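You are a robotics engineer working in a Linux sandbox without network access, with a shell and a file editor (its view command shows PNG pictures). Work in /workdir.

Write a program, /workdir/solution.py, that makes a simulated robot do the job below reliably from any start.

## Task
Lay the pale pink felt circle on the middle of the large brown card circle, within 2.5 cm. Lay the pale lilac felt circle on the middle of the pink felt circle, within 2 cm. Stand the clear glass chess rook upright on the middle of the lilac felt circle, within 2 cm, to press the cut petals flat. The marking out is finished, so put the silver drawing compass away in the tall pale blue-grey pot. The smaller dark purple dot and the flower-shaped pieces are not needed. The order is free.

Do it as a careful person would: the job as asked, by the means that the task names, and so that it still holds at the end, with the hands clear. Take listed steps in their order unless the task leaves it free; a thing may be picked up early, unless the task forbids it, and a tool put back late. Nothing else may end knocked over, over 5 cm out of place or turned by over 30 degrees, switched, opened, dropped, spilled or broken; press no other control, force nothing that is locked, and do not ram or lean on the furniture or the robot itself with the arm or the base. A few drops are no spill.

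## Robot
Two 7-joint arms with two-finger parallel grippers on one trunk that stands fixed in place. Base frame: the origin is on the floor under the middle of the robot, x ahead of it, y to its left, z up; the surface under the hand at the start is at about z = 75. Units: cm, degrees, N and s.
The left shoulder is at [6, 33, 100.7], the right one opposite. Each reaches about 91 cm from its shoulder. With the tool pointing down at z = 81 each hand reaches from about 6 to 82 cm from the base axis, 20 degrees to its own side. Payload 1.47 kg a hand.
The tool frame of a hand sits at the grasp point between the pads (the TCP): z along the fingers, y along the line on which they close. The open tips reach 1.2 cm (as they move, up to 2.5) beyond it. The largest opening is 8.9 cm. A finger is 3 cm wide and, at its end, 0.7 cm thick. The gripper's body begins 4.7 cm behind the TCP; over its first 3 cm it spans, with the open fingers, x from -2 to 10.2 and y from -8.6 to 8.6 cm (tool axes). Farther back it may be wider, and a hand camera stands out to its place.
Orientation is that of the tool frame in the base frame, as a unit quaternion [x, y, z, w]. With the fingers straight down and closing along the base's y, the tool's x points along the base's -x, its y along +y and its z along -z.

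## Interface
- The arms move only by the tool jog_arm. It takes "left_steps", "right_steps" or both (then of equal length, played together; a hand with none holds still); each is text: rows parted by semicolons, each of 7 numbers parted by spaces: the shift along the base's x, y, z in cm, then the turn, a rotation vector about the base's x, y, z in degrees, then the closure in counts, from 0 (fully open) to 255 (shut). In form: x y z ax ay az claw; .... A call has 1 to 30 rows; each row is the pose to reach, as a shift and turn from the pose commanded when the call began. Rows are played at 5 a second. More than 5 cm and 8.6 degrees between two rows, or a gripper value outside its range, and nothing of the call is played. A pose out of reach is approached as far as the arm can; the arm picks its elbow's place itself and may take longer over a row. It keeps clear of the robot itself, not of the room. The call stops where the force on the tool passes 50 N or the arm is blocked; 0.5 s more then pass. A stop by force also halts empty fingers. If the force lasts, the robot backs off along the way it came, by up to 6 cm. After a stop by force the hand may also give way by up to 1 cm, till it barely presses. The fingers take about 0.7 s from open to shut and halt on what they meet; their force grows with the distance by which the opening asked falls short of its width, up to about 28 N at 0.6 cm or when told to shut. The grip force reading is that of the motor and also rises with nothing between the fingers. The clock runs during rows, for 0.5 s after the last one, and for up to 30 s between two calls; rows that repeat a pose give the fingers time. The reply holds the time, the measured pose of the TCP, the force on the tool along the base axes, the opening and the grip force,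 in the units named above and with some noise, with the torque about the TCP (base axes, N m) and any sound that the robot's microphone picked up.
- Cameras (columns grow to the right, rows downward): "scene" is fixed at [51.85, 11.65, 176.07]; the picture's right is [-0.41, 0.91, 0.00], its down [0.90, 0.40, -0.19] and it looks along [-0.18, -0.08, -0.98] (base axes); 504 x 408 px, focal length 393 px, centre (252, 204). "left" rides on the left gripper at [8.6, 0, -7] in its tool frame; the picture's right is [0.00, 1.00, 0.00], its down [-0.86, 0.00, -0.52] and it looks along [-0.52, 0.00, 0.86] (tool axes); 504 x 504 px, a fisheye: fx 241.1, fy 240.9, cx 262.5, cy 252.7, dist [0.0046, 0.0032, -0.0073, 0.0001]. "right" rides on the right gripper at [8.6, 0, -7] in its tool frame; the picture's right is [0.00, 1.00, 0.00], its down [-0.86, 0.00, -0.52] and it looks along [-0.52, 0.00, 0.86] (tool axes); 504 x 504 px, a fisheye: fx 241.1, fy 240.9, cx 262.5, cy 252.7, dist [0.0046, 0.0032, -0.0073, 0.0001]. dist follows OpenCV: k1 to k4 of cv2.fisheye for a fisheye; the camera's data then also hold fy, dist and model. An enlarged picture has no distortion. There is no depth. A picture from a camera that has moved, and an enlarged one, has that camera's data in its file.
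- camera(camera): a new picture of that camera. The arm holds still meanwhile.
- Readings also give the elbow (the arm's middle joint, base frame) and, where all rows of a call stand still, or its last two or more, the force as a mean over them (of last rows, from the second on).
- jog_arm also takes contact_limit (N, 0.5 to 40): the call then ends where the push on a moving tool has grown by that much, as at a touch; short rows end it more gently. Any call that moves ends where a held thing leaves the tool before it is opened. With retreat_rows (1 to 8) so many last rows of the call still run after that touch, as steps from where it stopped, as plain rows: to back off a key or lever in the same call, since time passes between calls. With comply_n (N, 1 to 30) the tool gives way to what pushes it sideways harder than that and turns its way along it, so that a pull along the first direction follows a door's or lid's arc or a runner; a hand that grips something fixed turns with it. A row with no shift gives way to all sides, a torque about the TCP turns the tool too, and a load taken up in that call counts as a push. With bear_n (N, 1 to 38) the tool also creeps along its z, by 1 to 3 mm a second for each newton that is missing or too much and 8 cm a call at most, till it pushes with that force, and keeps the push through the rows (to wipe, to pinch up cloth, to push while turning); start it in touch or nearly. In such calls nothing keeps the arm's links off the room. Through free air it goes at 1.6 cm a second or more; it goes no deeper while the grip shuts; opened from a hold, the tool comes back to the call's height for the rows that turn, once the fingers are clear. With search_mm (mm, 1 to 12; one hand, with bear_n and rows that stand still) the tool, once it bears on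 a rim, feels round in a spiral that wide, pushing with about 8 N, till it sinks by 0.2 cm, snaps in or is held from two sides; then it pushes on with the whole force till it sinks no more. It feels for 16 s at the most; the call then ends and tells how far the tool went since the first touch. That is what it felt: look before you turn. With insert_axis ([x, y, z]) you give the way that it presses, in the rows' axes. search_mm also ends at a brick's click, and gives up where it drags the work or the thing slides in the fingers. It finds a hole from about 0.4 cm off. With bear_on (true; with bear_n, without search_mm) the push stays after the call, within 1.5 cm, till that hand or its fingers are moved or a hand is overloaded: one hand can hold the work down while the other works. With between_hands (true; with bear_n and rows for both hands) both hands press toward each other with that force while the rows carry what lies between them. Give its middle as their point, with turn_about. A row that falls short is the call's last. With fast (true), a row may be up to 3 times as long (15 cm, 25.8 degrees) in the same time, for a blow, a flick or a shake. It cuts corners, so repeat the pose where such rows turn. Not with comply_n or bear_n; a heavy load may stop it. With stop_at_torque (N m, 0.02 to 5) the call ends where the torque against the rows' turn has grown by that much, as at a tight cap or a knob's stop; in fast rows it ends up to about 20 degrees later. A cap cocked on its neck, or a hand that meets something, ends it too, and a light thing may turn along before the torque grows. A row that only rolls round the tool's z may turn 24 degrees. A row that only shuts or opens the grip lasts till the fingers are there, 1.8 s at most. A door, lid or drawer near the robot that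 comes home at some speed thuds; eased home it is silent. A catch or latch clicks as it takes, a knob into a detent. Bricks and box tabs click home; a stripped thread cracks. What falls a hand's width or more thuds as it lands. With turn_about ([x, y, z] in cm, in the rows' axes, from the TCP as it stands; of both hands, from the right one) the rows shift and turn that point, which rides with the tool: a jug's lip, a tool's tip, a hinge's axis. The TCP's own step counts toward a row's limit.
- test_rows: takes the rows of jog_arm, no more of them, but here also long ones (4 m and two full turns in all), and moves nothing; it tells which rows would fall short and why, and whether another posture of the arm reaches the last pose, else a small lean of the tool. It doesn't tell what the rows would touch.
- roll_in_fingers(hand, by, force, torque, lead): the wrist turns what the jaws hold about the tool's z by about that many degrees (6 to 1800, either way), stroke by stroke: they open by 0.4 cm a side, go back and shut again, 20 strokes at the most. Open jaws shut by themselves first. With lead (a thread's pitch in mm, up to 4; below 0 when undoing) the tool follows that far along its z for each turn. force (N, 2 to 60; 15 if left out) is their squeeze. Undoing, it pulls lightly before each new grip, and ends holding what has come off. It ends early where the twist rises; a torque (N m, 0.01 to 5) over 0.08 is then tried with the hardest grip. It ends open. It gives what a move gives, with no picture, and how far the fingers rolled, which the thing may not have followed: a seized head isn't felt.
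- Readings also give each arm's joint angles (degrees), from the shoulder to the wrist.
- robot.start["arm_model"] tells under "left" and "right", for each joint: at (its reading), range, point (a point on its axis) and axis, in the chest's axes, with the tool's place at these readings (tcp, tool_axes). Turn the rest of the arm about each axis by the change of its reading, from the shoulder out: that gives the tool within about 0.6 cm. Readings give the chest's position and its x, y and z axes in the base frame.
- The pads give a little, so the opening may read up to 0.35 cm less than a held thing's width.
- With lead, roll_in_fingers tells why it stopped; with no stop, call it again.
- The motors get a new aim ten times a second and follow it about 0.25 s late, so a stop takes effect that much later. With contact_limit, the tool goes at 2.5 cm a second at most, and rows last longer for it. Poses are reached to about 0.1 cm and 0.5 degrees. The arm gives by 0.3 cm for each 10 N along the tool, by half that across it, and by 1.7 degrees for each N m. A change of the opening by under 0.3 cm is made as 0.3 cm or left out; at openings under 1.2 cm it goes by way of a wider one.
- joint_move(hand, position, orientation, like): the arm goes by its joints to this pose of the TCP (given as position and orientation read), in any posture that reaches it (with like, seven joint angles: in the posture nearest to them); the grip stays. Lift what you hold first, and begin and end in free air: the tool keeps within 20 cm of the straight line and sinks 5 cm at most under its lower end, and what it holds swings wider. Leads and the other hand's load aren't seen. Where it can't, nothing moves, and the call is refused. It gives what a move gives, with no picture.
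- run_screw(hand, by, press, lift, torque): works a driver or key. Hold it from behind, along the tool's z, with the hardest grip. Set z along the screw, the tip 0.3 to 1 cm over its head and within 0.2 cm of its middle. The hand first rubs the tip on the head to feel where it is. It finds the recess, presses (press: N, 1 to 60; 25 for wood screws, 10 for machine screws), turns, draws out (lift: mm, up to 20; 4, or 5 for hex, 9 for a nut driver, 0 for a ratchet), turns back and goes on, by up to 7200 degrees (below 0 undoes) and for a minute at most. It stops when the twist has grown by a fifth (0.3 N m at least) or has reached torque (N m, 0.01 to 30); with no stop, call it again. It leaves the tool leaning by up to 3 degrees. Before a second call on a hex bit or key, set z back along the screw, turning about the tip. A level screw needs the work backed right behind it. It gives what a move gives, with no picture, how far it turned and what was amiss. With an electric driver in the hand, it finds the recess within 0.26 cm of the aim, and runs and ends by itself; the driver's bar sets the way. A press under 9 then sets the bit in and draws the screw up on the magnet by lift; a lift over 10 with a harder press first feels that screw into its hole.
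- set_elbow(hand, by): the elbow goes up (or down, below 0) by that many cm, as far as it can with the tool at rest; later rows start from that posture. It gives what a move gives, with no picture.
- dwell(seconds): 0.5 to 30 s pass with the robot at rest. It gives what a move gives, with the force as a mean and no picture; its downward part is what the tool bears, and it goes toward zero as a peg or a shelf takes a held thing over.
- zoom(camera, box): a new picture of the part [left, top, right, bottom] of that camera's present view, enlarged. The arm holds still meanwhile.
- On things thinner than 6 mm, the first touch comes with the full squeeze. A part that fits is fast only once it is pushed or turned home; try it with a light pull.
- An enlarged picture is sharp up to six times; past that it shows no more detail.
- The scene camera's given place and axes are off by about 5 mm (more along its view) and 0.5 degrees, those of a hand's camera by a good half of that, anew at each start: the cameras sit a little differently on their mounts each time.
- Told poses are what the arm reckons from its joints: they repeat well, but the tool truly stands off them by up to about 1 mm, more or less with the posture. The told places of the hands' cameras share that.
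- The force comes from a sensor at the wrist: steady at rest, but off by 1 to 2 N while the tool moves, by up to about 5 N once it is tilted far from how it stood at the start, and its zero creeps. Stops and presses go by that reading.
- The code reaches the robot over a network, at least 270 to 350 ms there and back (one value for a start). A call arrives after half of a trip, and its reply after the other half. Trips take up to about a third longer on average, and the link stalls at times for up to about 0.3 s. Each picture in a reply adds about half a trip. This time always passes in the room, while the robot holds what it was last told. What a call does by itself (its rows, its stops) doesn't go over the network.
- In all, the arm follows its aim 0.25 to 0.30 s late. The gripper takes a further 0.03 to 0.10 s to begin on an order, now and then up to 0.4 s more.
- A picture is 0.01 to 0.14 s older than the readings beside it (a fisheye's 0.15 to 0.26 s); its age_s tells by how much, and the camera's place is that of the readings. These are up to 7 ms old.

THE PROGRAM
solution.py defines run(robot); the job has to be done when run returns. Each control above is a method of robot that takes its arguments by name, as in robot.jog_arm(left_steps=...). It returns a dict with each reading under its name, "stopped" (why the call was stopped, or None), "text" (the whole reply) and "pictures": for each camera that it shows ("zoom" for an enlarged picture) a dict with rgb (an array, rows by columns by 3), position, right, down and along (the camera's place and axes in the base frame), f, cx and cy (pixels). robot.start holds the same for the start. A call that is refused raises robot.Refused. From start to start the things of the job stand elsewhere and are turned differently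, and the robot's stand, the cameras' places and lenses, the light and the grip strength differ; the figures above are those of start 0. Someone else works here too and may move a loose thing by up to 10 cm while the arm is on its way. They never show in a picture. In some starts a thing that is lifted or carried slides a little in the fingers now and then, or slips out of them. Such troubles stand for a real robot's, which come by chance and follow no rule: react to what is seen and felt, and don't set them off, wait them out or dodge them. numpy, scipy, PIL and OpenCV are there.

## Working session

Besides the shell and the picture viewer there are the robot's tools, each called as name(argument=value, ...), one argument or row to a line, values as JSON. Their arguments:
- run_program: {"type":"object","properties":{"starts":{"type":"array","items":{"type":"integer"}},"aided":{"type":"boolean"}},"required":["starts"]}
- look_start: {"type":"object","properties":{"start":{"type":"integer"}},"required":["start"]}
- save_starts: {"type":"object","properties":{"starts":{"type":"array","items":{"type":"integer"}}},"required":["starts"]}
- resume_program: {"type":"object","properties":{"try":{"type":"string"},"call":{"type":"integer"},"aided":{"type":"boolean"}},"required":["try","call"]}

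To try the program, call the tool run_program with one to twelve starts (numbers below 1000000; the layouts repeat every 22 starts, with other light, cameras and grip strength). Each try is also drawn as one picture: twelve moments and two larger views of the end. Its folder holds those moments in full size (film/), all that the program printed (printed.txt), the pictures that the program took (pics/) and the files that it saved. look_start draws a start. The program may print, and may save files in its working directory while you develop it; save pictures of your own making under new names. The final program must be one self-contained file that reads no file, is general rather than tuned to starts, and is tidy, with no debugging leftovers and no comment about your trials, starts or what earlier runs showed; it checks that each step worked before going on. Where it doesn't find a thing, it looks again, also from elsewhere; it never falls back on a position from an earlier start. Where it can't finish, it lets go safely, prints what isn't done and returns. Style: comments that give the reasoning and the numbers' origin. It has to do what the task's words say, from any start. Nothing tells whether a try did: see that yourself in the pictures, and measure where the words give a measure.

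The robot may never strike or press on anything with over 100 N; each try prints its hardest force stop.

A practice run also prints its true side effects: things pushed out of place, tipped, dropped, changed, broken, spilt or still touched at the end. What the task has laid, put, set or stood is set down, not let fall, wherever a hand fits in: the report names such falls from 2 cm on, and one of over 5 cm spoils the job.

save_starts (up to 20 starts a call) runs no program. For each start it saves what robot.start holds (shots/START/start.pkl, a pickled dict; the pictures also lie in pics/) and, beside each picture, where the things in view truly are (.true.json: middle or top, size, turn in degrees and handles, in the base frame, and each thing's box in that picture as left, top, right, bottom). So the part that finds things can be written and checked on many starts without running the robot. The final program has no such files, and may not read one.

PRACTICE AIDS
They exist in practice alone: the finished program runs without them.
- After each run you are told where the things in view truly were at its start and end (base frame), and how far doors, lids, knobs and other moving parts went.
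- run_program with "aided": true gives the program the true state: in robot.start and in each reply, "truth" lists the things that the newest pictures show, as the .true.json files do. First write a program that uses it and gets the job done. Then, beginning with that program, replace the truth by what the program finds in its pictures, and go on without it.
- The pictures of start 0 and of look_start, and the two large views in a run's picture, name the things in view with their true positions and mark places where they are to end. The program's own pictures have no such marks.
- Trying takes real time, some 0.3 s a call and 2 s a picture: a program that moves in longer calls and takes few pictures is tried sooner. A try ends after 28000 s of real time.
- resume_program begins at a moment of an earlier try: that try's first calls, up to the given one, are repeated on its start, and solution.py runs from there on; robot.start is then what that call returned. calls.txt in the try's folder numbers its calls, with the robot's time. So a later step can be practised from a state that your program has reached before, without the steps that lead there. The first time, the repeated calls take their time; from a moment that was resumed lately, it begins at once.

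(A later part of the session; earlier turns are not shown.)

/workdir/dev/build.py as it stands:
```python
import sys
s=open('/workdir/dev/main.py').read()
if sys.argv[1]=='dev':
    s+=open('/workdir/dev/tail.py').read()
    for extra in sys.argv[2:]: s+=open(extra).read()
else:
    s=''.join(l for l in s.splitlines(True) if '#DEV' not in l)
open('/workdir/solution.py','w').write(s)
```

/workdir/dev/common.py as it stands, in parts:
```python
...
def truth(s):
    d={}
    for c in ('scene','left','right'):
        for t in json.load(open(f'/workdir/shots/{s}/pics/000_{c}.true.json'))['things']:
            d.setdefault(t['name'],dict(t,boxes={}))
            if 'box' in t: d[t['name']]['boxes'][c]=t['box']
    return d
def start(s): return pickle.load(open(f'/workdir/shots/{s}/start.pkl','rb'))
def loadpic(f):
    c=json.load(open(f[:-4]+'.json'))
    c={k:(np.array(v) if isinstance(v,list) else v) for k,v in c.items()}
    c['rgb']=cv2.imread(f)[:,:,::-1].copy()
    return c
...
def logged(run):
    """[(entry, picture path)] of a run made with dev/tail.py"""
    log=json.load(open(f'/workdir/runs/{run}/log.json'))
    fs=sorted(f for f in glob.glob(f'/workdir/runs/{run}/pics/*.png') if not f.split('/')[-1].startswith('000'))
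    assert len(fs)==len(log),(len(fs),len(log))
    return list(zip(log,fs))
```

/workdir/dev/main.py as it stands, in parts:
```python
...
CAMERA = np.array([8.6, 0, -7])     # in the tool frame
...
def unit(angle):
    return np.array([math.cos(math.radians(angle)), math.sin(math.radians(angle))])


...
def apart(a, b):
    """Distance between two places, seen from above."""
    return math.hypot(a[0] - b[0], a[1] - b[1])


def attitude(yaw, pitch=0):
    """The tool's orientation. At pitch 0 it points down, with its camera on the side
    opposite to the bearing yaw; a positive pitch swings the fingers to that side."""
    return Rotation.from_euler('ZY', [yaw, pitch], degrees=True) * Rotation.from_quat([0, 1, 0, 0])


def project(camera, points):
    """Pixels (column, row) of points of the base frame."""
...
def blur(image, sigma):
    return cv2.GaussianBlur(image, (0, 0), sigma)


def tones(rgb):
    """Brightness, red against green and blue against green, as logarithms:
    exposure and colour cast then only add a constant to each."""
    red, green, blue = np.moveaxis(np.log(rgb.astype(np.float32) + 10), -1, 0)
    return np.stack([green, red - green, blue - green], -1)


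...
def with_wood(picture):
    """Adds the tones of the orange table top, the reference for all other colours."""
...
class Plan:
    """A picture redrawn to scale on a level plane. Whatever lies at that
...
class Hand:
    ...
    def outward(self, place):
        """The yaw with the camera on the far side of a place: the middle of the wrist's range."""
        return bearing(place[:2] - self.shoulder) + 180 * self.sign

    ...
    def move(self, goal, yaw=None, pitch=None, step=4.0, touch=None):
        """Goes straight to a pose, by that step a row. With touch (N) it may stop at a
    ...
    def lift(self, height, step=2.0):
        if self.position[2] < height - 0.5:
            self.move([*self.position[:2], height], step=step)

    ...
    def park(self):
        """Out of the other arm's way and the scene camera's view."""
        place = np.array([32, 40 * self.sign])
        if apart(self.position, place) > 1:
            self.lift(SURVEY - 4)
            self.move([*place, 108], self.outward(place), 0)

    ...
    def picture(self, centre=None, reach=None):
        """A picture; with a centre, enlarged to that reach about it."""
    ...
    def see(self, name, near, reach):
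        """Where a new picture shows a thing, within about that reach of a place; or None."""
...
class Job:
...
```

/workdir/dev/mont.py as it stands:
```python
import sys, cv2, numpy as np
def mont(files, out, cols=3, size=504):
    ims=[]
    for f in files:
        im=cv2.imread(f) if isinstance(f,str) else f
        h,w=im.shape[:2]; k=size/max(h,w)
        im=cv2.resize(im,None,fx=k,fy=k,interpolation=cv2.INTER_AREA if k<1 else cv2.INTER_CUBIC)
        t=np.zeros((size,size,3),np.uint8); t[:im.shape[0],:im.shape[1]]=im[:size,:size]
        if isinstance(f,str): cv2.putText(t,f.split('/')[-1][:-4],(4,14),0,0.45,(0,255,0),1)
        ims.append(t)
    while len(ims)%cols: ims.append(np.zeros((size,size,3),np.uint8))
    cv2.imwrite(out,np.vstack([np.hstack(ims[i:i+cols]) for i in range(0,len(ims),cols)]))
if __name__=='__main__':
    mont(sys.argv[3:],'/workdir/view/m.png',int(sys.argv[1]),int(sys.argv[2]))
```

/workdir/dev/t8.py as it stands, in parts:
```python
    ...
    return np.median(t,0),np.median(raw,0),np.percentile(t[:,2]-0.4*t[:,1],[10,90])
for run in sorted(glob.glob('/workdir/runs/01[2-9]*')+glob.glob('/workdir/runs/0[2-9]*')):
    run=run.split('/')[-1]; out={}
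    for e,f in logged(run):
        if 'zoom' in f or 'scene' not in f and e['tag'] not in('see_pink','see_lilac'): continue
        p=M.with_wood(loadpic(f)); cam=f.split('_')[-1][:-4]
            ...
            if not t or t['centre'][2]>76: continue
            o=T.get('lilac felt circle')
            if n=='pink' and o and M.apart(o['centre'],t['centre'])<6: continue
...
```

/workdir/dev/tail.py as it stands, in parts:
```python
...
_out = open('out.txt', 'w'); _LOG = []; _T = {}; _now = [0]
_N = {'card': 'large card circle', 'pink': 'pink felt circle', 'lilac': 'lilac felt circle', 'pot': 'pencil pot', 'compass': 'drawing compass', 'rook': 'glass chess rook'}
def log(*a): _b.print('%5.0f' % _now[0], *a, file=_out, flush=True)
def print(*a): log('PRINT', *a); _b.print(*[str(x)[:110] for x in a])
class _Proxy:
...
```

```bash
cd /workdir/dev; python3 - <<'EOF'
from common import *; from mont import mont
import main as M
L=logged('013_start4'); d={e['n']:f for e,f in L}
ims=[];ms=[]
for n in (97,112,129,147):
    p=M.with_wood(loadpic(d[n])); print(p['wood'])
    pl=M.Plan(p,np.array([53.5,-11.5]),8,75.3,18)
    ims.append((np.exp(pl.tones[...,[0]]+p['wood'][0]+np.dstack([pl.tones[...,2]+p['wood'][2],0*pl.tones[...,0],pl.tones[...,1]+p['wood'][1]]))-10).clip(0,255).astype(np.uint8))
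    bright, red, blue = np.moveaxis(M.blur(pl.tones, 3), -1, 0)
    pastel = (red + blue > 0.2) & (red < 0.13) & (blue > 0.28) & (blue < 0.82) & (bright > -0.65)
    l=blue-0.4*red>0.56
    ms.append((np.dstack([pastel&l,0*l,pastel&~l])*255).astype(np.uint8))
mont(ims+ms,'/workdir/view/m.png',4,290)
EOF
```

```text
[ 5.267858    0.19539356 -0.34270906]
[ 5.075174    0.24667406 -0.33066368]
[ 5.2522736   0.19446373 -0.3417492 ]
[ 5.17615     0.2458353  -0.34830666]
```

View /workdir/view/m.png

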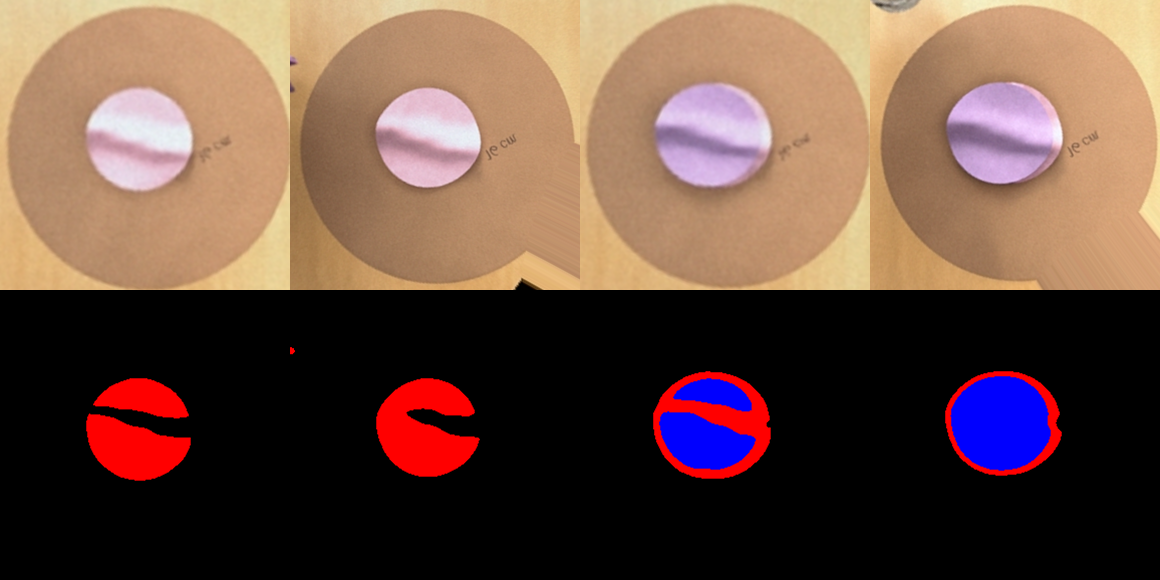

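```bash
cd /workdir/dev; cat > t9.py <<'EOF'
from common import *; import main as M, os
def raw(p,c):
    pl=M.Plan(p,c,3,75.1,4); m=(np.linalg.norm(pl.xy-c,axis=-1)<2.0)
    if not pl.seen[m].all(): return None
    px=np.rint(M.project(p,np.dstack([pl.xy,np.full(pl.xy.shape[:2],75.1)]))[m]).astype(int)
    return np.median(p['rgb'][px[:,1],px[:,0]],0).astype(int)
R=[]
for s in sorted(map(int,os.listdir('/workdir/shots'))):
    T=truth(s); st=start(s)
    for cam in('scene','right','left'):
        p=M.with_wood(st['pictures'][cam]); 
        t=T.get('pink felt circle')
        if t and cam in t['boxes']:
            r=raw(p,np.array(t['centre'][:2]))
            if r is not None: R.append((int(r[1]),s,cam,r.tolist(),round(float(p['rgb'].mean())),p['wood'].round(2).tolist()))
for cam in('scene','right','left'):
    x=sorted(r for r in R if r[2]==cam); print(cam,len(x),[r[0] for r in x])
    for r in x[-3:]: print('  ',r[1:5])
L=logged('013_start4')
for i,(e,f) in enumerate(L):
    if 'zoom' in f and e['tag']=='see_rook':
        z=loadpic(f); w=loadpic(L[i-1][1]); pts=np.array([[e['near'][0]+a,e['near'][1]+b,75] for a in(-2,0,2) for b in(-2,0,2)])
        g=lambda p:np.median([p['rgb'][int(v),int(u)] for u,v in M.project(p,pts)],0)
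        print(g(z),g(w))
print([ (e['n'],round(loadpic(f)['rgb'].mean())) for e,f in L if 'right' in f])
EOF
python3 t9.py
```

```text
scene 42 [146, 154, 155, 157, 157, 158, 159, 160, 165, 172, 172, 173, 173, 175, 176, 176, 179, 180, 182, 182, 183, 183, 184, 184, 190, 190, 192, 193, 193, 193, 194, 194, 195, 199, 204, 206, 207, 208, 212, 212, 230, 238]
   (1017, 'scene', [223, 212, 218], 133)
   (1020, 'scene', [255, 230, 242], 134)
   (1015, 'scene', [255, 238, 254], 159)
right 42 [136, 140, 152, 162, 170, 170, 174, 174, 174, 174, 175, 179, 180, 181, 185, 186, 187, 187, 190, 192, 195, 197, 197, 201, 201, 204, 205, 207, 212, 214, 217, 220, 221, 221, 224, 228, 229, 236, 237, 238, 240, 247]
   (1017, 'right', [242, 238, 248], 113)
   (0, 'right', [255, 240, 255], 144)
   (1009, 'right', [255, 247, 255], 143)
left 42 [144, 158, 159, 162, 162, 165, 175, 176, 179, 181, 183, 185, 187, 188, 189, 189, 194, 195, 196, 196, 196, 199, 200, 200, 201, 202, 208, 214, 214, 215, 216, 218, 219, 219, 220, 236, 239, 243, 245, 251, 252, 255]
   (1007, 'left', [250, 251, 254], 136)
   (1005, 'left', [255, 252, 255], 123)
   (1017, 'left', [255, 255, 255], 124)
[211. 169. 116.] [224. 184. 132.]
[188. 206. 206.] [187. 204. 204.]
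[176. 192. 191.] [163. 179. 178.]
[166. 182. 180.] [168. 185. 185.]
[(7, 118), (9, 118), (12, 127), (48, 134), (51, 132), (65, 134), (66, 138), (67, 140), (69, 126), (72, 137), (74, 131), (81, 137), (96, 121), (97, 130), (98, 131), (100, 130), (103, 130), (105, 127), (112, 128), (127, 128), (128, 137), (129, 128), (131, 128), (134, 125), (138, 117), (141, 126), (147, 140), (156, 129), (157, 131), (158, 128), (159, 137)]
```

```bash
cd /workdir/dev; python3 mont.py 3 440 ../shots/1017/pics/000_{scene,right,left}.png ../shots/1009/pics/000_right.png ../shots/1005/pics/000_left.png ../shots/1007/pics/000_left.png
```

```text
(no output)
```

View /workdir/view/m.png

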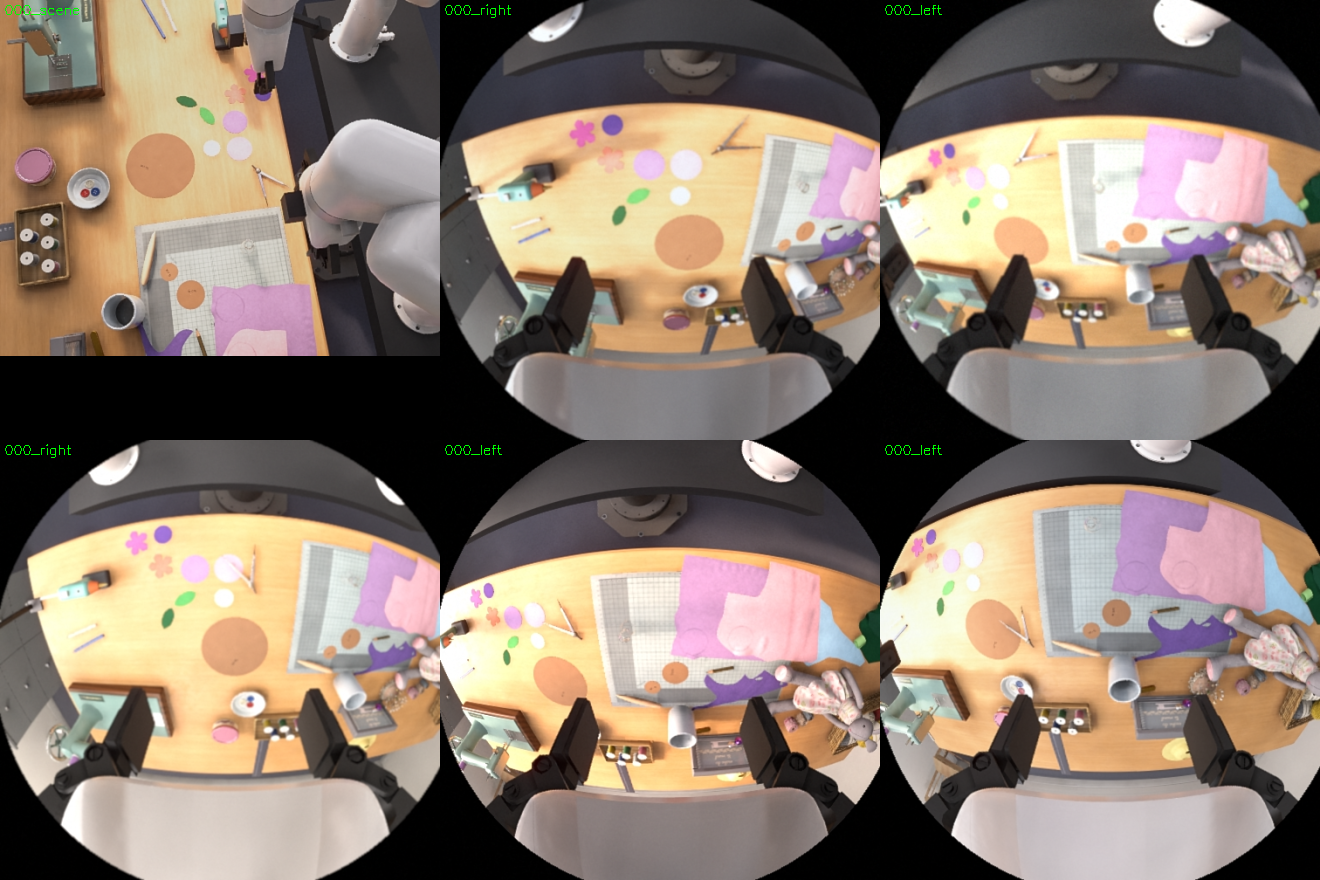

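```bash
cd /workdir/dev; cat > t10.py <<'EOF'
from common import *; import main as M, os, pickle
def vals(p,c,r0,r1,z=75.1):
    pl=M.Plan(p,c,r1+1,z,4); d=np.linalg.norm(pl.xy-c,axis=-1); m=(d<r1)&(d>=r0)
    if not pl.seen[m].mean()>0.8: return None
    return np.median(pl.tones[m&pl.seen],0)
R=[]
for s in sorted(map(int,os.listdir('/workdir/shots'))):
    T=truth(s); st=start(s)
    for cam in('scene','right','left'):
        p=M.with_wood(st['pictures'][cam]); row={'s':s,'cam':cam,'wood':p['wood']}
        row['white']=np.percentile(M.blur(p['rgb'].astype(np.float32),1.5).reshape(-1,3),99.9,axis=0)
        for k,n,r in(('pink','pink felt circle',2),('lilac','lilac felt circle',2),('dot','small white felt dot',1),('card','large card circle',6)):
            t=T.get(n)
            if t and cam in t['boxes']:
                v=vals(p,np.array(t['centre'][:2]),0,r)
                if v is not None: row[k]=v; row[k+'_g']=vals(p,np.array(t['centre'][:2]),3.6,4.5)
        R.append(row)
pickle.dump(R,open('/tmp/R.pkl','wb'))
im=np.full((520,1500,3),255,np.uint8)
col={'pink':(0,0,255),'lilac':(255,0,0),'dot':(0,160,0),'card':(0,100,160)}
def pt(k,x,y,xr,yr,c): cv2.circle(im,(int(k*500+20+(x-xr[0])/(xr[1]-xr[0])*460),int(500-(y-yr[0])/(yr[1]-yr[0])*480)),2,c,-1)
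for r in R:
    for k,c in col.items():
        if k in r:
            v=r[k]; g=v[0]+r['wood'][0]-np.log(r['white'][1]+10)
            pt(0,v[1],v[2],(-.4,.2),(0,.8),c)
            pt(1,g,v[2]-0.4*v[1],(-.7,.05),(0,.8),c)
            if r.get(k+'_g') is not None and k!='card':pt(2,v[0]-r[k+'_g'][0],v[2]-0.4*v[1],(-.5,.5),(0,.8),c)
for k in range(3):
    for y in np.arange(0,.81,.1): cv2.line(im,(k*500+20,int(500-y/.8*480)),(k*500+480,int(500-y/.8*480)),(220,220,220)); cv2.putText(im,'%.1f'%y,(k*500,int(500-y/.8*480)),0,.35,(0,0,0))
for k,(a,b) in enumerate(((-.4,.2),(-.7,.05),(-.5,.5))):
    for x in np.arange(a,b+.01,.1): cv2.putText(im,'%.1f'%x,(int(k*500+10+(x-a)/(b-a)*460),515),0,.35,(0,0,0))
cv2.imwrite('/workdir/view/m.png',im)
EOF
python3 t10.py
```

```text
(no output)
```

View /workdir/view/m.png

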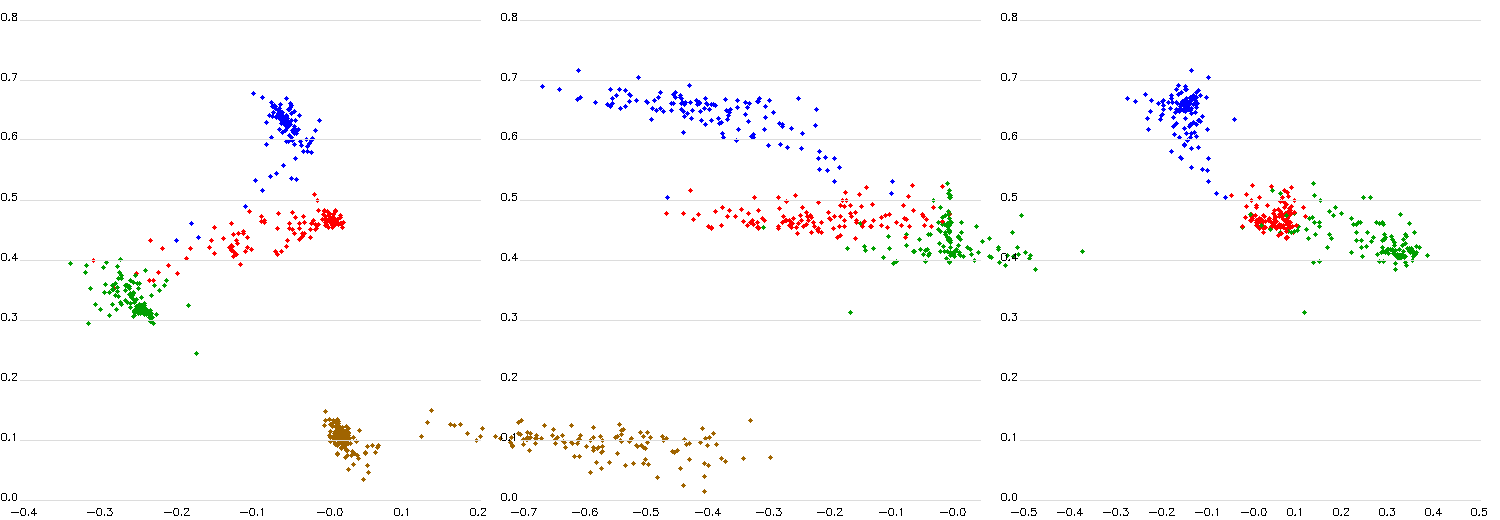

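```bash
cd /workdir; cat > dev/x1.py <<'EOF'

def run(robot):
    T={t['name']:t for t in robot.start['truth']}
    robot=_Proxy(robot); job=Job(robot); h=job.right
    job.left.park(); h.park()
    pink=np.array(T['pink felt circle']['centre'][:2]); lil=np.array(T['lilac felt circle']['centre'][:2]); card=np.array(T['large card circle']['centre'][:2]); rook=np.array(T['glass chess rook']['centre'][:2])
    def shot(tag,places):
        p=h.picture(); out=[]
        for c in places:
            u,v=project(p,[*c,75.1]).astype(int); out.append(np.median(p['rgb'][v-3:v+4,u-3:u+4].reshape(-1,3),0).astype(int).tolist())
        log('X',tag,out,'mean',round(p['rgb'].mean()),p['wood'].round(2))
    for dyaw,pitch,z in ((0,0,105),(0,30,105),(0,45,105),(0,30,98),(90,0,98),(150,0,98),(-90,0,98),(0,0,98),(0,0,91)):
        yaw=h.outward(pink)+dyaw
        cam=np.array([*pink,z])
        tcp=cam-attitude(yaw,pitch).apply(CAMERA)
        if z<100 and pitch==0: tcp[:2]=pink
        h.move(tcp,yaw,pitch); shot((dyaw,pitch,z),[pink+[0,-2],lil])
    for pitch in (0,30):
        yaw=h.outward(card); h.lift(94); h.move(np.array([*card,105])-attitude(yaw,pitch).apply(CAMERA),yaw,pitch); shot(('card',pitch),[pink+[0,-2],lil,card])
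    for pitch in (0,30):
        yaw=h.outward(rook); h.move(np.array([*(rook-8*unit(yaw)*(pitch==0)),105])-attitude(yaw,pitch).apply(CAMERA),yaw,pitch); shot(('rook',pitch),[rook+[3,0]]); h.see('rook',rook,10)
EOF
python3 dev/build.py dev dev/x1.py
```

```text
(no output)
```

run_program(
  starts=[1017,1009],
  aided=true,
)

```text
start 1017: the program ran to its end; ended at 63 s after 36 calls; force stops 0; side effects: none; picture: runs/015_start1017/film.png
truly, at the start (base frame, cm): pink felt circle middle [40.0, -7.5, 75.1], its own corners [[37.9, -5.4, 75.1], [37.9, -9.6, 75.1], [42.1, -9.6, 75.1], [42.1, -5.4, 75.1]], 100% lying open; large card circle middle [59.0, -6.0, 75.0], its own corners [[53.3, -0.3, 75.0], [53.3, -11.7, 75.0], [64.7, -11.7, 75.0], [64.7, -0.3, 75.0]], 100% lying open; lilac felt circle middle [40.0, -14.5, 75.1], its own corners [[37.9, -12.4, 75.1], [37.9, -16.6, 75.1], [42.1, -16.6, 75.1], [42.1, -12.4, 75.1]], 100% lying open; glass chess rook middle [41.8, 16.0, 77.8], turned -115.0 degrees; drawing compass middle [36.7, 2.3, 75.4], turned -90.0 degrees; pencil pot middle [69.0, 26.0, 79.7], turned -90.0 degrees; small white felt dot middle [46.5, -8.5, 75.1], its own corners [[45.1, -7.1, 75.1], [45.1, -9.9, 75.1], [47.9, -9.9, 75.1], [47.9, -7.1, 75.1]], 100% lying open; glue gun switch middle [40.0, -38.0, 87.6], slid to 0.0 (shut 0.0, open 1.2); light felt leaf middle [46.5, -17.1, 75.1], its own corners [[45.2, -14.6, 75.1], [45.8, -18.4, 75.1], [47.8, -19.5, 75.1], [47.2, -15.6, 75.1]], 100% lying open; coral felt flower middle [38.8, -21.8, 75.1], its own corners [[37.1, -19.5, 75.1], [36.0, -22.7, 75.1], [41.6, -22.7, 75.1], [40.5, -19.5, 75.1]], 100% lying open; small purple felt dot middle [32.0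, -21.0, 75.1], its own corners [[30.6, -19.6, 75.1], [30.6, -22.4, 75.1], [33.4, -22.4, 75.1], [33.4, -19.6, 75.1]], 100% lying open; compass leg middle [33.2, 1.2, 75.3], turned to 48.1 degrees (shut 8.0, open 90.0); glue gun trigger middle [40.0, -36.2, 82.1], slid to -0.0 (shut 0.0, open 1.2); pink felt flower middle [33.0, -27.0, 75.1], its own corners [[31.3, -24.7, 75.1], [30.2, -27.9, 75.1], [35.8, -27.9, 75.1], [34.7, -24.7, 75.1]], 100% lying open; dark felt leaf middle [51.2, -21.6, 75.1], its own corners [[48.5, -20.2, 75.1], [49.6, -22.3, 75.1], [53.5, -22.8, 75.1], [52.4, -20.7, 75.1]], 100% lying open; cordless glue gun middle [40.0, -35.9, 81.1], turned -90.0 degrees
truly, at the end (base frame, cm): pink felt circle middle [40.0, -7.5, 75.1], its own corners [[37.9, -5.4, 75.1], [37.9, -9.6, 75.1], [42.1, -9.6, 75.1], [42.1, -5.4, 75.1]], 100% lying open; large card circle middle [59.0, -6.0, 75.0], its own corners [[53.3, -0.3, 75.0], [53.3, -11.7, 75.0], [64.7, -11.7, 75.0], [64.7, -0.3, 75.0]], 100% lying open; lilac felt circle middle [40.0, -14.5, 75.1], its own corners [[37.9, -12.4, 75.1], [37.9, -16.6, 75.1], [42.1, -16.6, 75.1], [42.1, -12.4, 75.1]], 100% lying open; glass chess rook middle [41.8, 16.0, 77.8], turned -115.0 degrees; drawing compass middle [36.7, 2.3, 75.4], turned -90.0 degrees; pencil pot middle [69.0, 26.0, 79.7], turned -90.0 degrees; compass leg middle [33.2, 1.2, 75.3], turned to 48.1 degrees (shut 8.0, open 90.0); medium card circle middle [55.5, 24.3, 75.3], its own corners [[53.3, 26.5, 75.3], [53.3, 22.2, 75.3], [57.7, 22.2, 75.3], [57.7, 26.5, 75.3]], 100% lying open; cutting mat middle [49.6, 30.6, 75.1], turned -90.0 degrees; small card circle middle [59.6, 18.9, 75.3], its own corners [[58.2, 20.3, 75.3], [58.2, 17.5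, 75.3], [60.9, 17.5, 75.3], [61.0, 20.3, 75.3]], 100% lying open; small white felt dot middle [46.5, -8.5, 75.1], its own corners [[45.1, -7.1, 75.1], [45.1, -9.9, 75.1], [47.9, -9.9, 75.1], [47.9, -7.1, 75.1]], 100% lying open; lilac felt sheet middle [41.4, 36.4, 75.4], its own corners [[31.8, 47.4, 75.3], [29.7, 25.8, 75.1], [50.6, 23.3, 75.4], [49.8, 49.8, 75.4]], 100% lying open; wooden stuffing stick middle [63.5, 15.2, 75.9], turned -108.0 degrees; short pencil middle [54.5, 34.5, 75.7], turned -78.0 degrees; pink felt sheet middle [42.2, 47.8, 75.4], its own corners [[30.8, 56.0, 75.1], [29.6, 42.8, 75.1], [49.0, 35.4, 75.5], [52.0, 62.1, 75.2]], 100% lying open; light felt leaf middle [46.5, -17.1, 75.1], its own corners [[45.2, -14.6, 75.1], [45.8, -18.4, 75.1], [47.8, -19.5, 75.1], [47.2, -15.6, 75.1]], 100% lying open
truly, parts that move: glue gun switch slides from 0 (shut) to 12 (open) mm: 0 at the start, 0 to 0 on the way, 0 at the end; compass leg turns from 8 (shut) to 90 (open) degrees: 48.1 at the start, 48.1 to 48.1 on the way, 48.1 at the end; glue gun trigger slides from 0 (shut) to 12 (open) mm: -0 at the start, -0 to -0 on the way, -0 at the end; glue stick slides from 0 (shut) to 68 (open) mm: 0 at the start, 0 to 0 on the way, 0 at the end

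start 1009: the program ran to its end; ended at 63 s after 36 calls; force stops 0; side effects: none; picture: runs/015_start1009/film.png
truly, at the start (base frame, cm): pink felt circle middle [35.0, -7.5, 75.1], its own corners [[32.9, -5.4, 75.1], [32.9, -9.6, 75.1], [37.1, -9.6, 75.1], [37.1, -5.4, 75.1]], 100% lying open; large card circle middle [54.0, -6.0, 75.0], its own corners [[48.3, -0.3, 75.0], [48.3, -11.7, 75.0], [59.7, -11.7, 75.0], [59.7, -0.3, 75.0]], 100% lying open; lilac felt circle middle [35.0, -14.5, 75.1], its own corners [[32.9, -12.4, 75.1], [32.9, -16.6, 75.1], [37.1, -16.6, 75.1], [37.1, -12.4, 75.1]], 100% lying open; glass chess rook middle [34.9, 19.1, 77.8], turned 159.0 degrees; drawing compass middle [35.1, -2.0, 75.4], turned -9.0 degrees; pencil pot middle [64.0, 26.0, 79.7], turned -90.0 degrees; cutting mat middle [44.6, 30.6, 75.1], turned -90.0 degrees; medium card circle middle [50.5, 24.3, 75.3], its own corners [[48.3, 26.5, 75.3], [48.3, 22.2, 75.3], [52.7, 22.2, 75.3], [52.7, 26.5, 75.3]], 100% lying open; compass leg middle [35.6, -5.6, 75.4], turned to 48.1 degrees (shut 8.0, open 90.0); small white felt dot middle [41.5, -8.5, 75.1], its own corners [[40.1, -7.1, 75.1], [40.1, -9.9, 75.1], [42.9, -9.9, 75.1], [42.9, -7.1, 75.1]], 100% lying open; lilac felt sheet middle [36.4, 36.4, 75.4], its own corners [[26.8, 47.4, 75.3], [24.7, 25.8, 75.1], [45.6, 23.3, 75.4], [44.8, 49.8, 75.4]], 100% lying open; short pencil middle [49.5, 34.5, 75.7], turned -78.0 degrees; small card circle middle [54.6, 18.9, 75.3], its own corners [[53.2, 20.3, 75.3], [53.2, 17.5, 75.3], [55.9, 17.5, 75.3], [56.0, 20.3, 75.3]], 100% lying open; light felt leaf middle [41.5, -17.1, 75.1], its own corners [[40.2, -14.6, 75.1], [40.8, -18.4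, 75.1], [42.8, -19.5, 75.1], [42.2, -15.6, 75.1]], 100% lying open; glue gun switch middle [35.0, -38.0, 87.6], slid to 0.0 (shut 0.0, open 1.2); wooden stuffing stick middle [58.5, 15.2, 75.9], turned -108.0 degrees
truly, at the end (base frame, cm): pink felt circle middle [35.0, -7.5, 75.1], its own corners [[32.9, -5.4, 75.1], [32.9, -9.6, 75.1], [37.1, -9.6, 75.1], [37.1, -5.4, 75.1]], 100% lying open; large card circle middle [54.0, -6.0, 75.0], its own corners [[48.3, -0.3, 75.0], [48.3, -11.7, 75.0], [59.7, -11.7, 75.0], [59.7, -0.3, 75.0]], 100% lying open; lilac felt circle middle [35.0, -14.5, 75.1], its own corners [[32.9, -12.4, 75.1], [32.9, -16.6, 75.1], [37.1, -16.6, 75.1], [37.1, -12.4, 75.1]], 100% lying open; glass chess rook middle [34.9, 19.1, 77.8], turned 159.0 degrees; drawing compass middle [35.1, -2.0, 75.4], turned -9.0 degrees; pencil pot middle [64.0, 26.0, 79.7], turned -90.0 degrees; cutting mat middle [44.6, 30.6, 75.1], turned -90.0 degrees; medium card circle middle [50.5, 24.3, 75.3], its own corners [[48.3, 26.5, 75.3], [48.3, 22.2, 75.3], [52.7, 22.2, 75.3], [52.7, 26.5, 75.3]], 100% lying open; lilac felt sheet middle [36.4, 36.4, 75.4], its own corners [[26.8, 47.4, 75.3], [24.7, 25.8, 75.1], [45.6, 23.3, 75.4], [44.8, 49.8, 75.4]], 100% lying open; compass leg middle [35.6, -5.6, 75.4], turned to 48.1 degrees (shut 8.0, open 90.0); small card circle middle [54.6, 18.9, 75.3], its own corners [[53.2, 20.3, 75.3], [53.2, 17.5, 75.3], [55.9, 17.5, 75.3], [56.0, 20.3, 75.3]], 100% lying open; short pencil middle [49.5, 34.5, 75.7], turned -78.0 degrees; wooden stuffing stick middle [58.5, 15.2, 75.9], turned -108.0 degrees; small white felt dot middle [41.5, -8.5, 75.1], its own corners [[40.1, -7.1, 75.1], [40.1, -9.9, 75.1], [42.9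, -9.9, 75.1], [42.9, -7.1, 75.1]], 100% lying open; pink felt sheet middle [37.2, 47.8, 75.4], its own corners [[25.8, 56.0, 75.1], [24.6, 42.8, 75.1], [44.0, 35.4, 75.5], [47.0, 62.1, 75.2]], 100% lying open; light felt leaf middle [41.5, -17.1, 75.1], its own corners [[40.2, -14.6, 75.1], [40.8, -18.4, 75.1], [42.8, -19.5, 75.1], [42.2, -15.6, 75.1]], 100% lying open
truly, parts that move: compass leg turns from 8 (shut) to 90 (open) degrees: 48.1 at the start, 48.1 to 48.1 on the way, 48.1 at the end; glue gun switch slides from 0 (shut) to 12 (open) mm: 0 at the start, 0 to 0 on the way, 0 at the end; glue stick slides from 0 (shut) to 68 (open) mm: 0 at the start, 0 to 0 on the way, 0 at the end; glue gun trigger slides from 0 (shut) to 12 (open) mm: -0 at the start, -0 to -0 on the way, -0 at the end
```

```bash
cd /workdir; grep -h " X \|SEE\|PRINT" runs/015_start1017/out.txt runs/015_start1009/out.txt | cut -c7-150; ls runs/015_start1017/pics/*.png | wc -l; P=runs/015_start1017/pics; F=($(ls $P/*.png | grep -v 000_)); python3 dev/mont.py 4 360 ${F[0]} ${F[1]} ${F[5]} ${F[9]} ${F[10]} ${F[11]} ${F[13]} ${F[16]}
```

```text
X (0, 0, 105) [[255, 251, 255], [254, 212, 255]] mean 126 [ 5.32  0.23 -0.32]
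X (0, 30, 105) [[254, 248, 255], [251, 209, 255]] mean 141 [ 5.25  0.25 -0.33]
X (0, 45, 105) [[243, 236, 247], [238, 198, 243]] mean 141 [ 5.19  0.25 -0.34]
X (0, 30, 98) [[237, 227, 237], [233, 193, 237]] mean 138 [ 5.24  0.24 -0.33]
X (90, 0, 98) [[253, 246, 255], [249, 207, 254]] mean 134 [ 5.33  0.22 -0.33]
X (150, 0, 98) [[243, 236, 247], [239, 199, 245]] mean 128 [ 5.26  0.23 -0.32]
X (-90, 0, 98) [[255, 210, 225], [222, 171, 222]] mean 129 [ 5.26  0.29 -0.4 ]
X (0, 0, 98) [[239, 232, 243], [234, 195, 239]] mean 130 [ 5.3   0.21 -0.32]
X (0, 0, 91) [[255, 250, 254], [254, 211, 254]] mean 148 [ 5.34  0.22 -0.33]
X ('card', 0) [[243, 235, 246], [239, 199, 243], [230, 170, 125]] mean 134 [ 5.2   0.25 -0.32]
X ('card', 30) [[239, 232, 243], [235, 195, 239], [224, 165, 121]] mean 138 [ 5.15  0.27 -0.34]
X ('rook', 0) [[228, 234, 230]] mean 129 [ 5.21  0.25 -0.32]
SEE rook pic 32 [41.53 16.  ] score 0.44 err [-0.27  0.  ] true [41.8 16. ]
X ('rook', 30) [[236, 242, 238]] mean 134 [ 5.2   0.27 -0.33]
SEE rook pic 36 [41.52 15.91] score 0.58 err [-0.28 -0.09] true [41.8 16. ]
X (0, 0, 105) [[255, 220, 232], [232, 185, 233]] mean 125 [ 5.36  0.21 -0.33]
X (0, 30, 105) [[255, 228, 241], [243, 192, 245]] mean 150 [ 5.36  0.21 -0.36]
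X (0, 45, 105) [[255, 208, 214], [225, 178, 228]] mean 144 [ 5.28  0.26 -0.35]
X (0, 30, 98) [[255, 211, 224], [229, 181, 231]] mean 146 [ 5.34  0.23 -0.34]
X (90, 0, 98) [[240, 203, 214], [212, 168, 214]] mean 121 [ 5.24  0.25 -0.34]
X (150, 0, 98) [[238, 202, 214], [213, 169, 215]] mean 120 [ 5.26  0.23 -0.33]
X (-90, 0, 98) [[229, 168, 182], [182, 144, 187]] mean 116 [ 5.06  0.29 -0.39]
X (0, 0, 98) [[250, 211, 222], [222, 176, 223]] mean 129 [ 5.29  0.25 -0.34]
X (0, 0, 91) [[255, 241, 254], [252, 200, 254]] mean 151 [ 5.31  0.26 -0.38]
X ('card', 0) [[244, 204, 212], [216, 171, 218], [199, 146, 109]] mean 131 [ 5.28  0.24 -0.33]
X ('card', 30) [[255, 221, 227], [237, 189, 236], [210, 154, 115]] mean 150 [ 5.3   0.26 -0.34]
X ('rook', 0) [[197, 204, 201]] mean 119 [ 5.24  0.24 -0.32]
SEE rook pic 32 [35.05 19.64] score 0.43 err [0.15 0.54] true [34.9 19.1]
X ('rook', 30) [[198, 207, 202]] mean 125 [ 5.2   0.26 -0.33]
SEE rook pic 36 [35.01 19.72] score 0.49 err [0.11 0.62] true [34.9 19.1]
20
```

View /workdir/view/m.png

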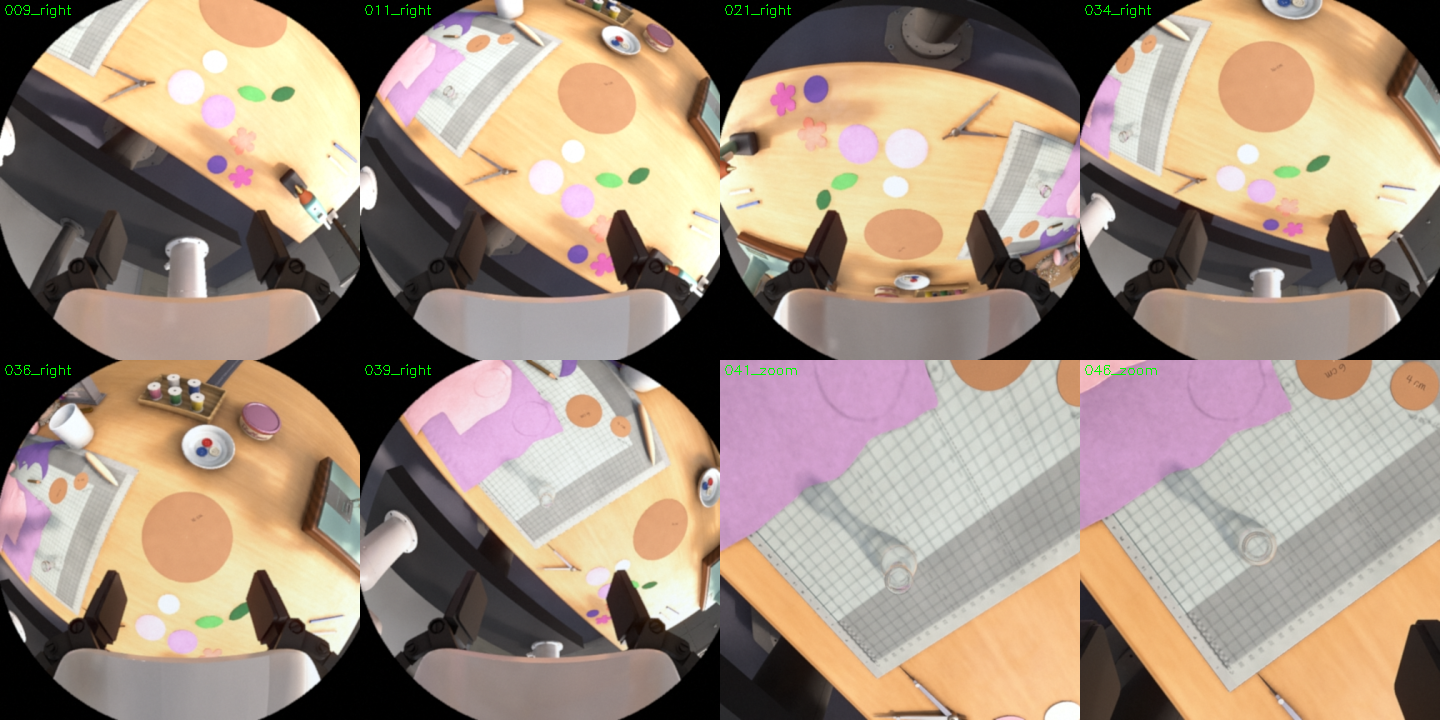

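```bash
cd /workdir/dev; cat > t10.py <<'EOF'
from common import *; import main as M, os, pickle, glob
def vals(p,c,r0,r1,z=75.1):
    pl=M.Plan(p,c,r1+1,z,4); d=np.linalg.norm(pl.xy-c,axis=-1); m=(d<r1)&(d>=r0)
    if not pl.seen[m].mean()>0.8: return None
    return np.median(pl.tones[m&pl.seen],0)
def pics():
    for s in sorted(map(int,os.listdir('/workdir/shots'))):
        T=truth(s); st=start(s)
        for cam in('scene','right','left'): yield f'{s}{cam}',st['pictures'][cam],{k:v for k,v in T.items() if cam in v['boxes']}
    for run in sorted(glob.glob('/workdir/runs/01[2-9]*')):
        run=run.split('/')[-1]
        for e,f in logged(run):
            if 'zoom' not in f and (e['tag'] in('see_pink','see_lilac') or run[:3]=='015'):
                T=dict(e['truth']); a,b=T.get('pink felt circle'),T.get('lilac felt circle')
                if a and b and M.apart(a['centre'],b['centre'])<6: T.pop('pink felt circle')
                yield run+str(e['n']),loadpic(f),{k:v for k,v in T.items() if 'centre' in v and v['centre'][2]<76}
def woods(picture):
    pixels = M.tones(picture['rgb'][::3, ::3]).reshape(-1, 3)
    bright, red, blue = pixels.T
    wood = pixels[(bright > 4.2) & (red > 0.12) & (blue < -0.26)]
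    out=[np.median(wood,0)]
    a=wood[wood[:,0]<np.percentile(wood[:,0],30)]; out.append(np.median(a,0))
    lo,hi=np.percentile(wood[:,0],[15,45]); a=wood[(wood[:,0]<hi)&(wood[:,0]>lo)]; out.append(np.median(a,0))
    return out
R=[]
for name,p,T in pics():
    row={'name':name,'woods':woods(p)}; p=dict(p,wood=np.zeros(3,np.float32))
    for k,n,r in(('pink','pink felt circle',2),('lilac','lilac felt circle',2),('dot','small white felt dot',1),('card','large card circle',6)):
        if n in T:
            v=vals(p,np.array(T[n]['centre'][:2]),0,r)
            if v is not None and v[0]>4.5: row[k]=v
    R.append(row)
im=np.full((520,1500,3),255,np.uint8)
col={'pink':(0,0,255),'lilac':(255,0,0),'dot':(0,160,0),'card':(0,100,160)}
def pt(k,x,y,xr,yr,c): cv2.circle(im,(int(k*500+20+(x-xr[0])/(xr[1]-xr[0])*460),int(500-(y-yr[0])/(yr[1]-yr[0])*480)),2,c,-1)
for k in range(3):
    for y in np.arange(0,.81,.1): cv2.line(im,(k*500+20,int(500-y/.8*480)),(k*500+480,int(500-y/.8*480)),(220,220,220)); cv2.putText(im,'%.1f'%y,(k*500,int(500-y/.8*480)),0,.35,(0,0,0))
    for x in np.arange(-.4,.21,.1): cv2.putText(im,'%.1f'%x,(int(k*500+10+(x+.4)/.6*460),515),0,.35,(0,0,0))
for r in R:
    for k,c in col.items():
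        if k in r:
            for i,w in enumerate(r['woods']): v=r[k]-w; pt(i,v[1],v[2],(-.4,.2),(0,.8),c)
cv2.imwrite('/workdir/view/m.png',im)
for k,sg in(('pink',-1),('lilac',1)):
    print(k,[(round(float(a),2),b) for a,b in sorted((sg*((r[k]-r['woods'][1])@[0,-.3,1]),r['name']) for r in R if k in r)[:8]])
EOF
python3 t10.py
```

```text
pink [(-0.55, '1019left'), (-0.55, '4left'), (-0.54, '1left'), (-0.54, '0left'), (-0.53, '3scene'), (-0.53, '17left'), (-0.53, '1019scene'), (-0.53, '20scene')]
lilac [(0.51, '1007scene'), (0.51, '015_start10176'), (0.52, '015_start101723'), (0.52, '1017left'), (0.52, '015_start100923'), (0.53, '015_start101721'), (0.53, '015_start100921'), (0.54, '015_start100926')]
```

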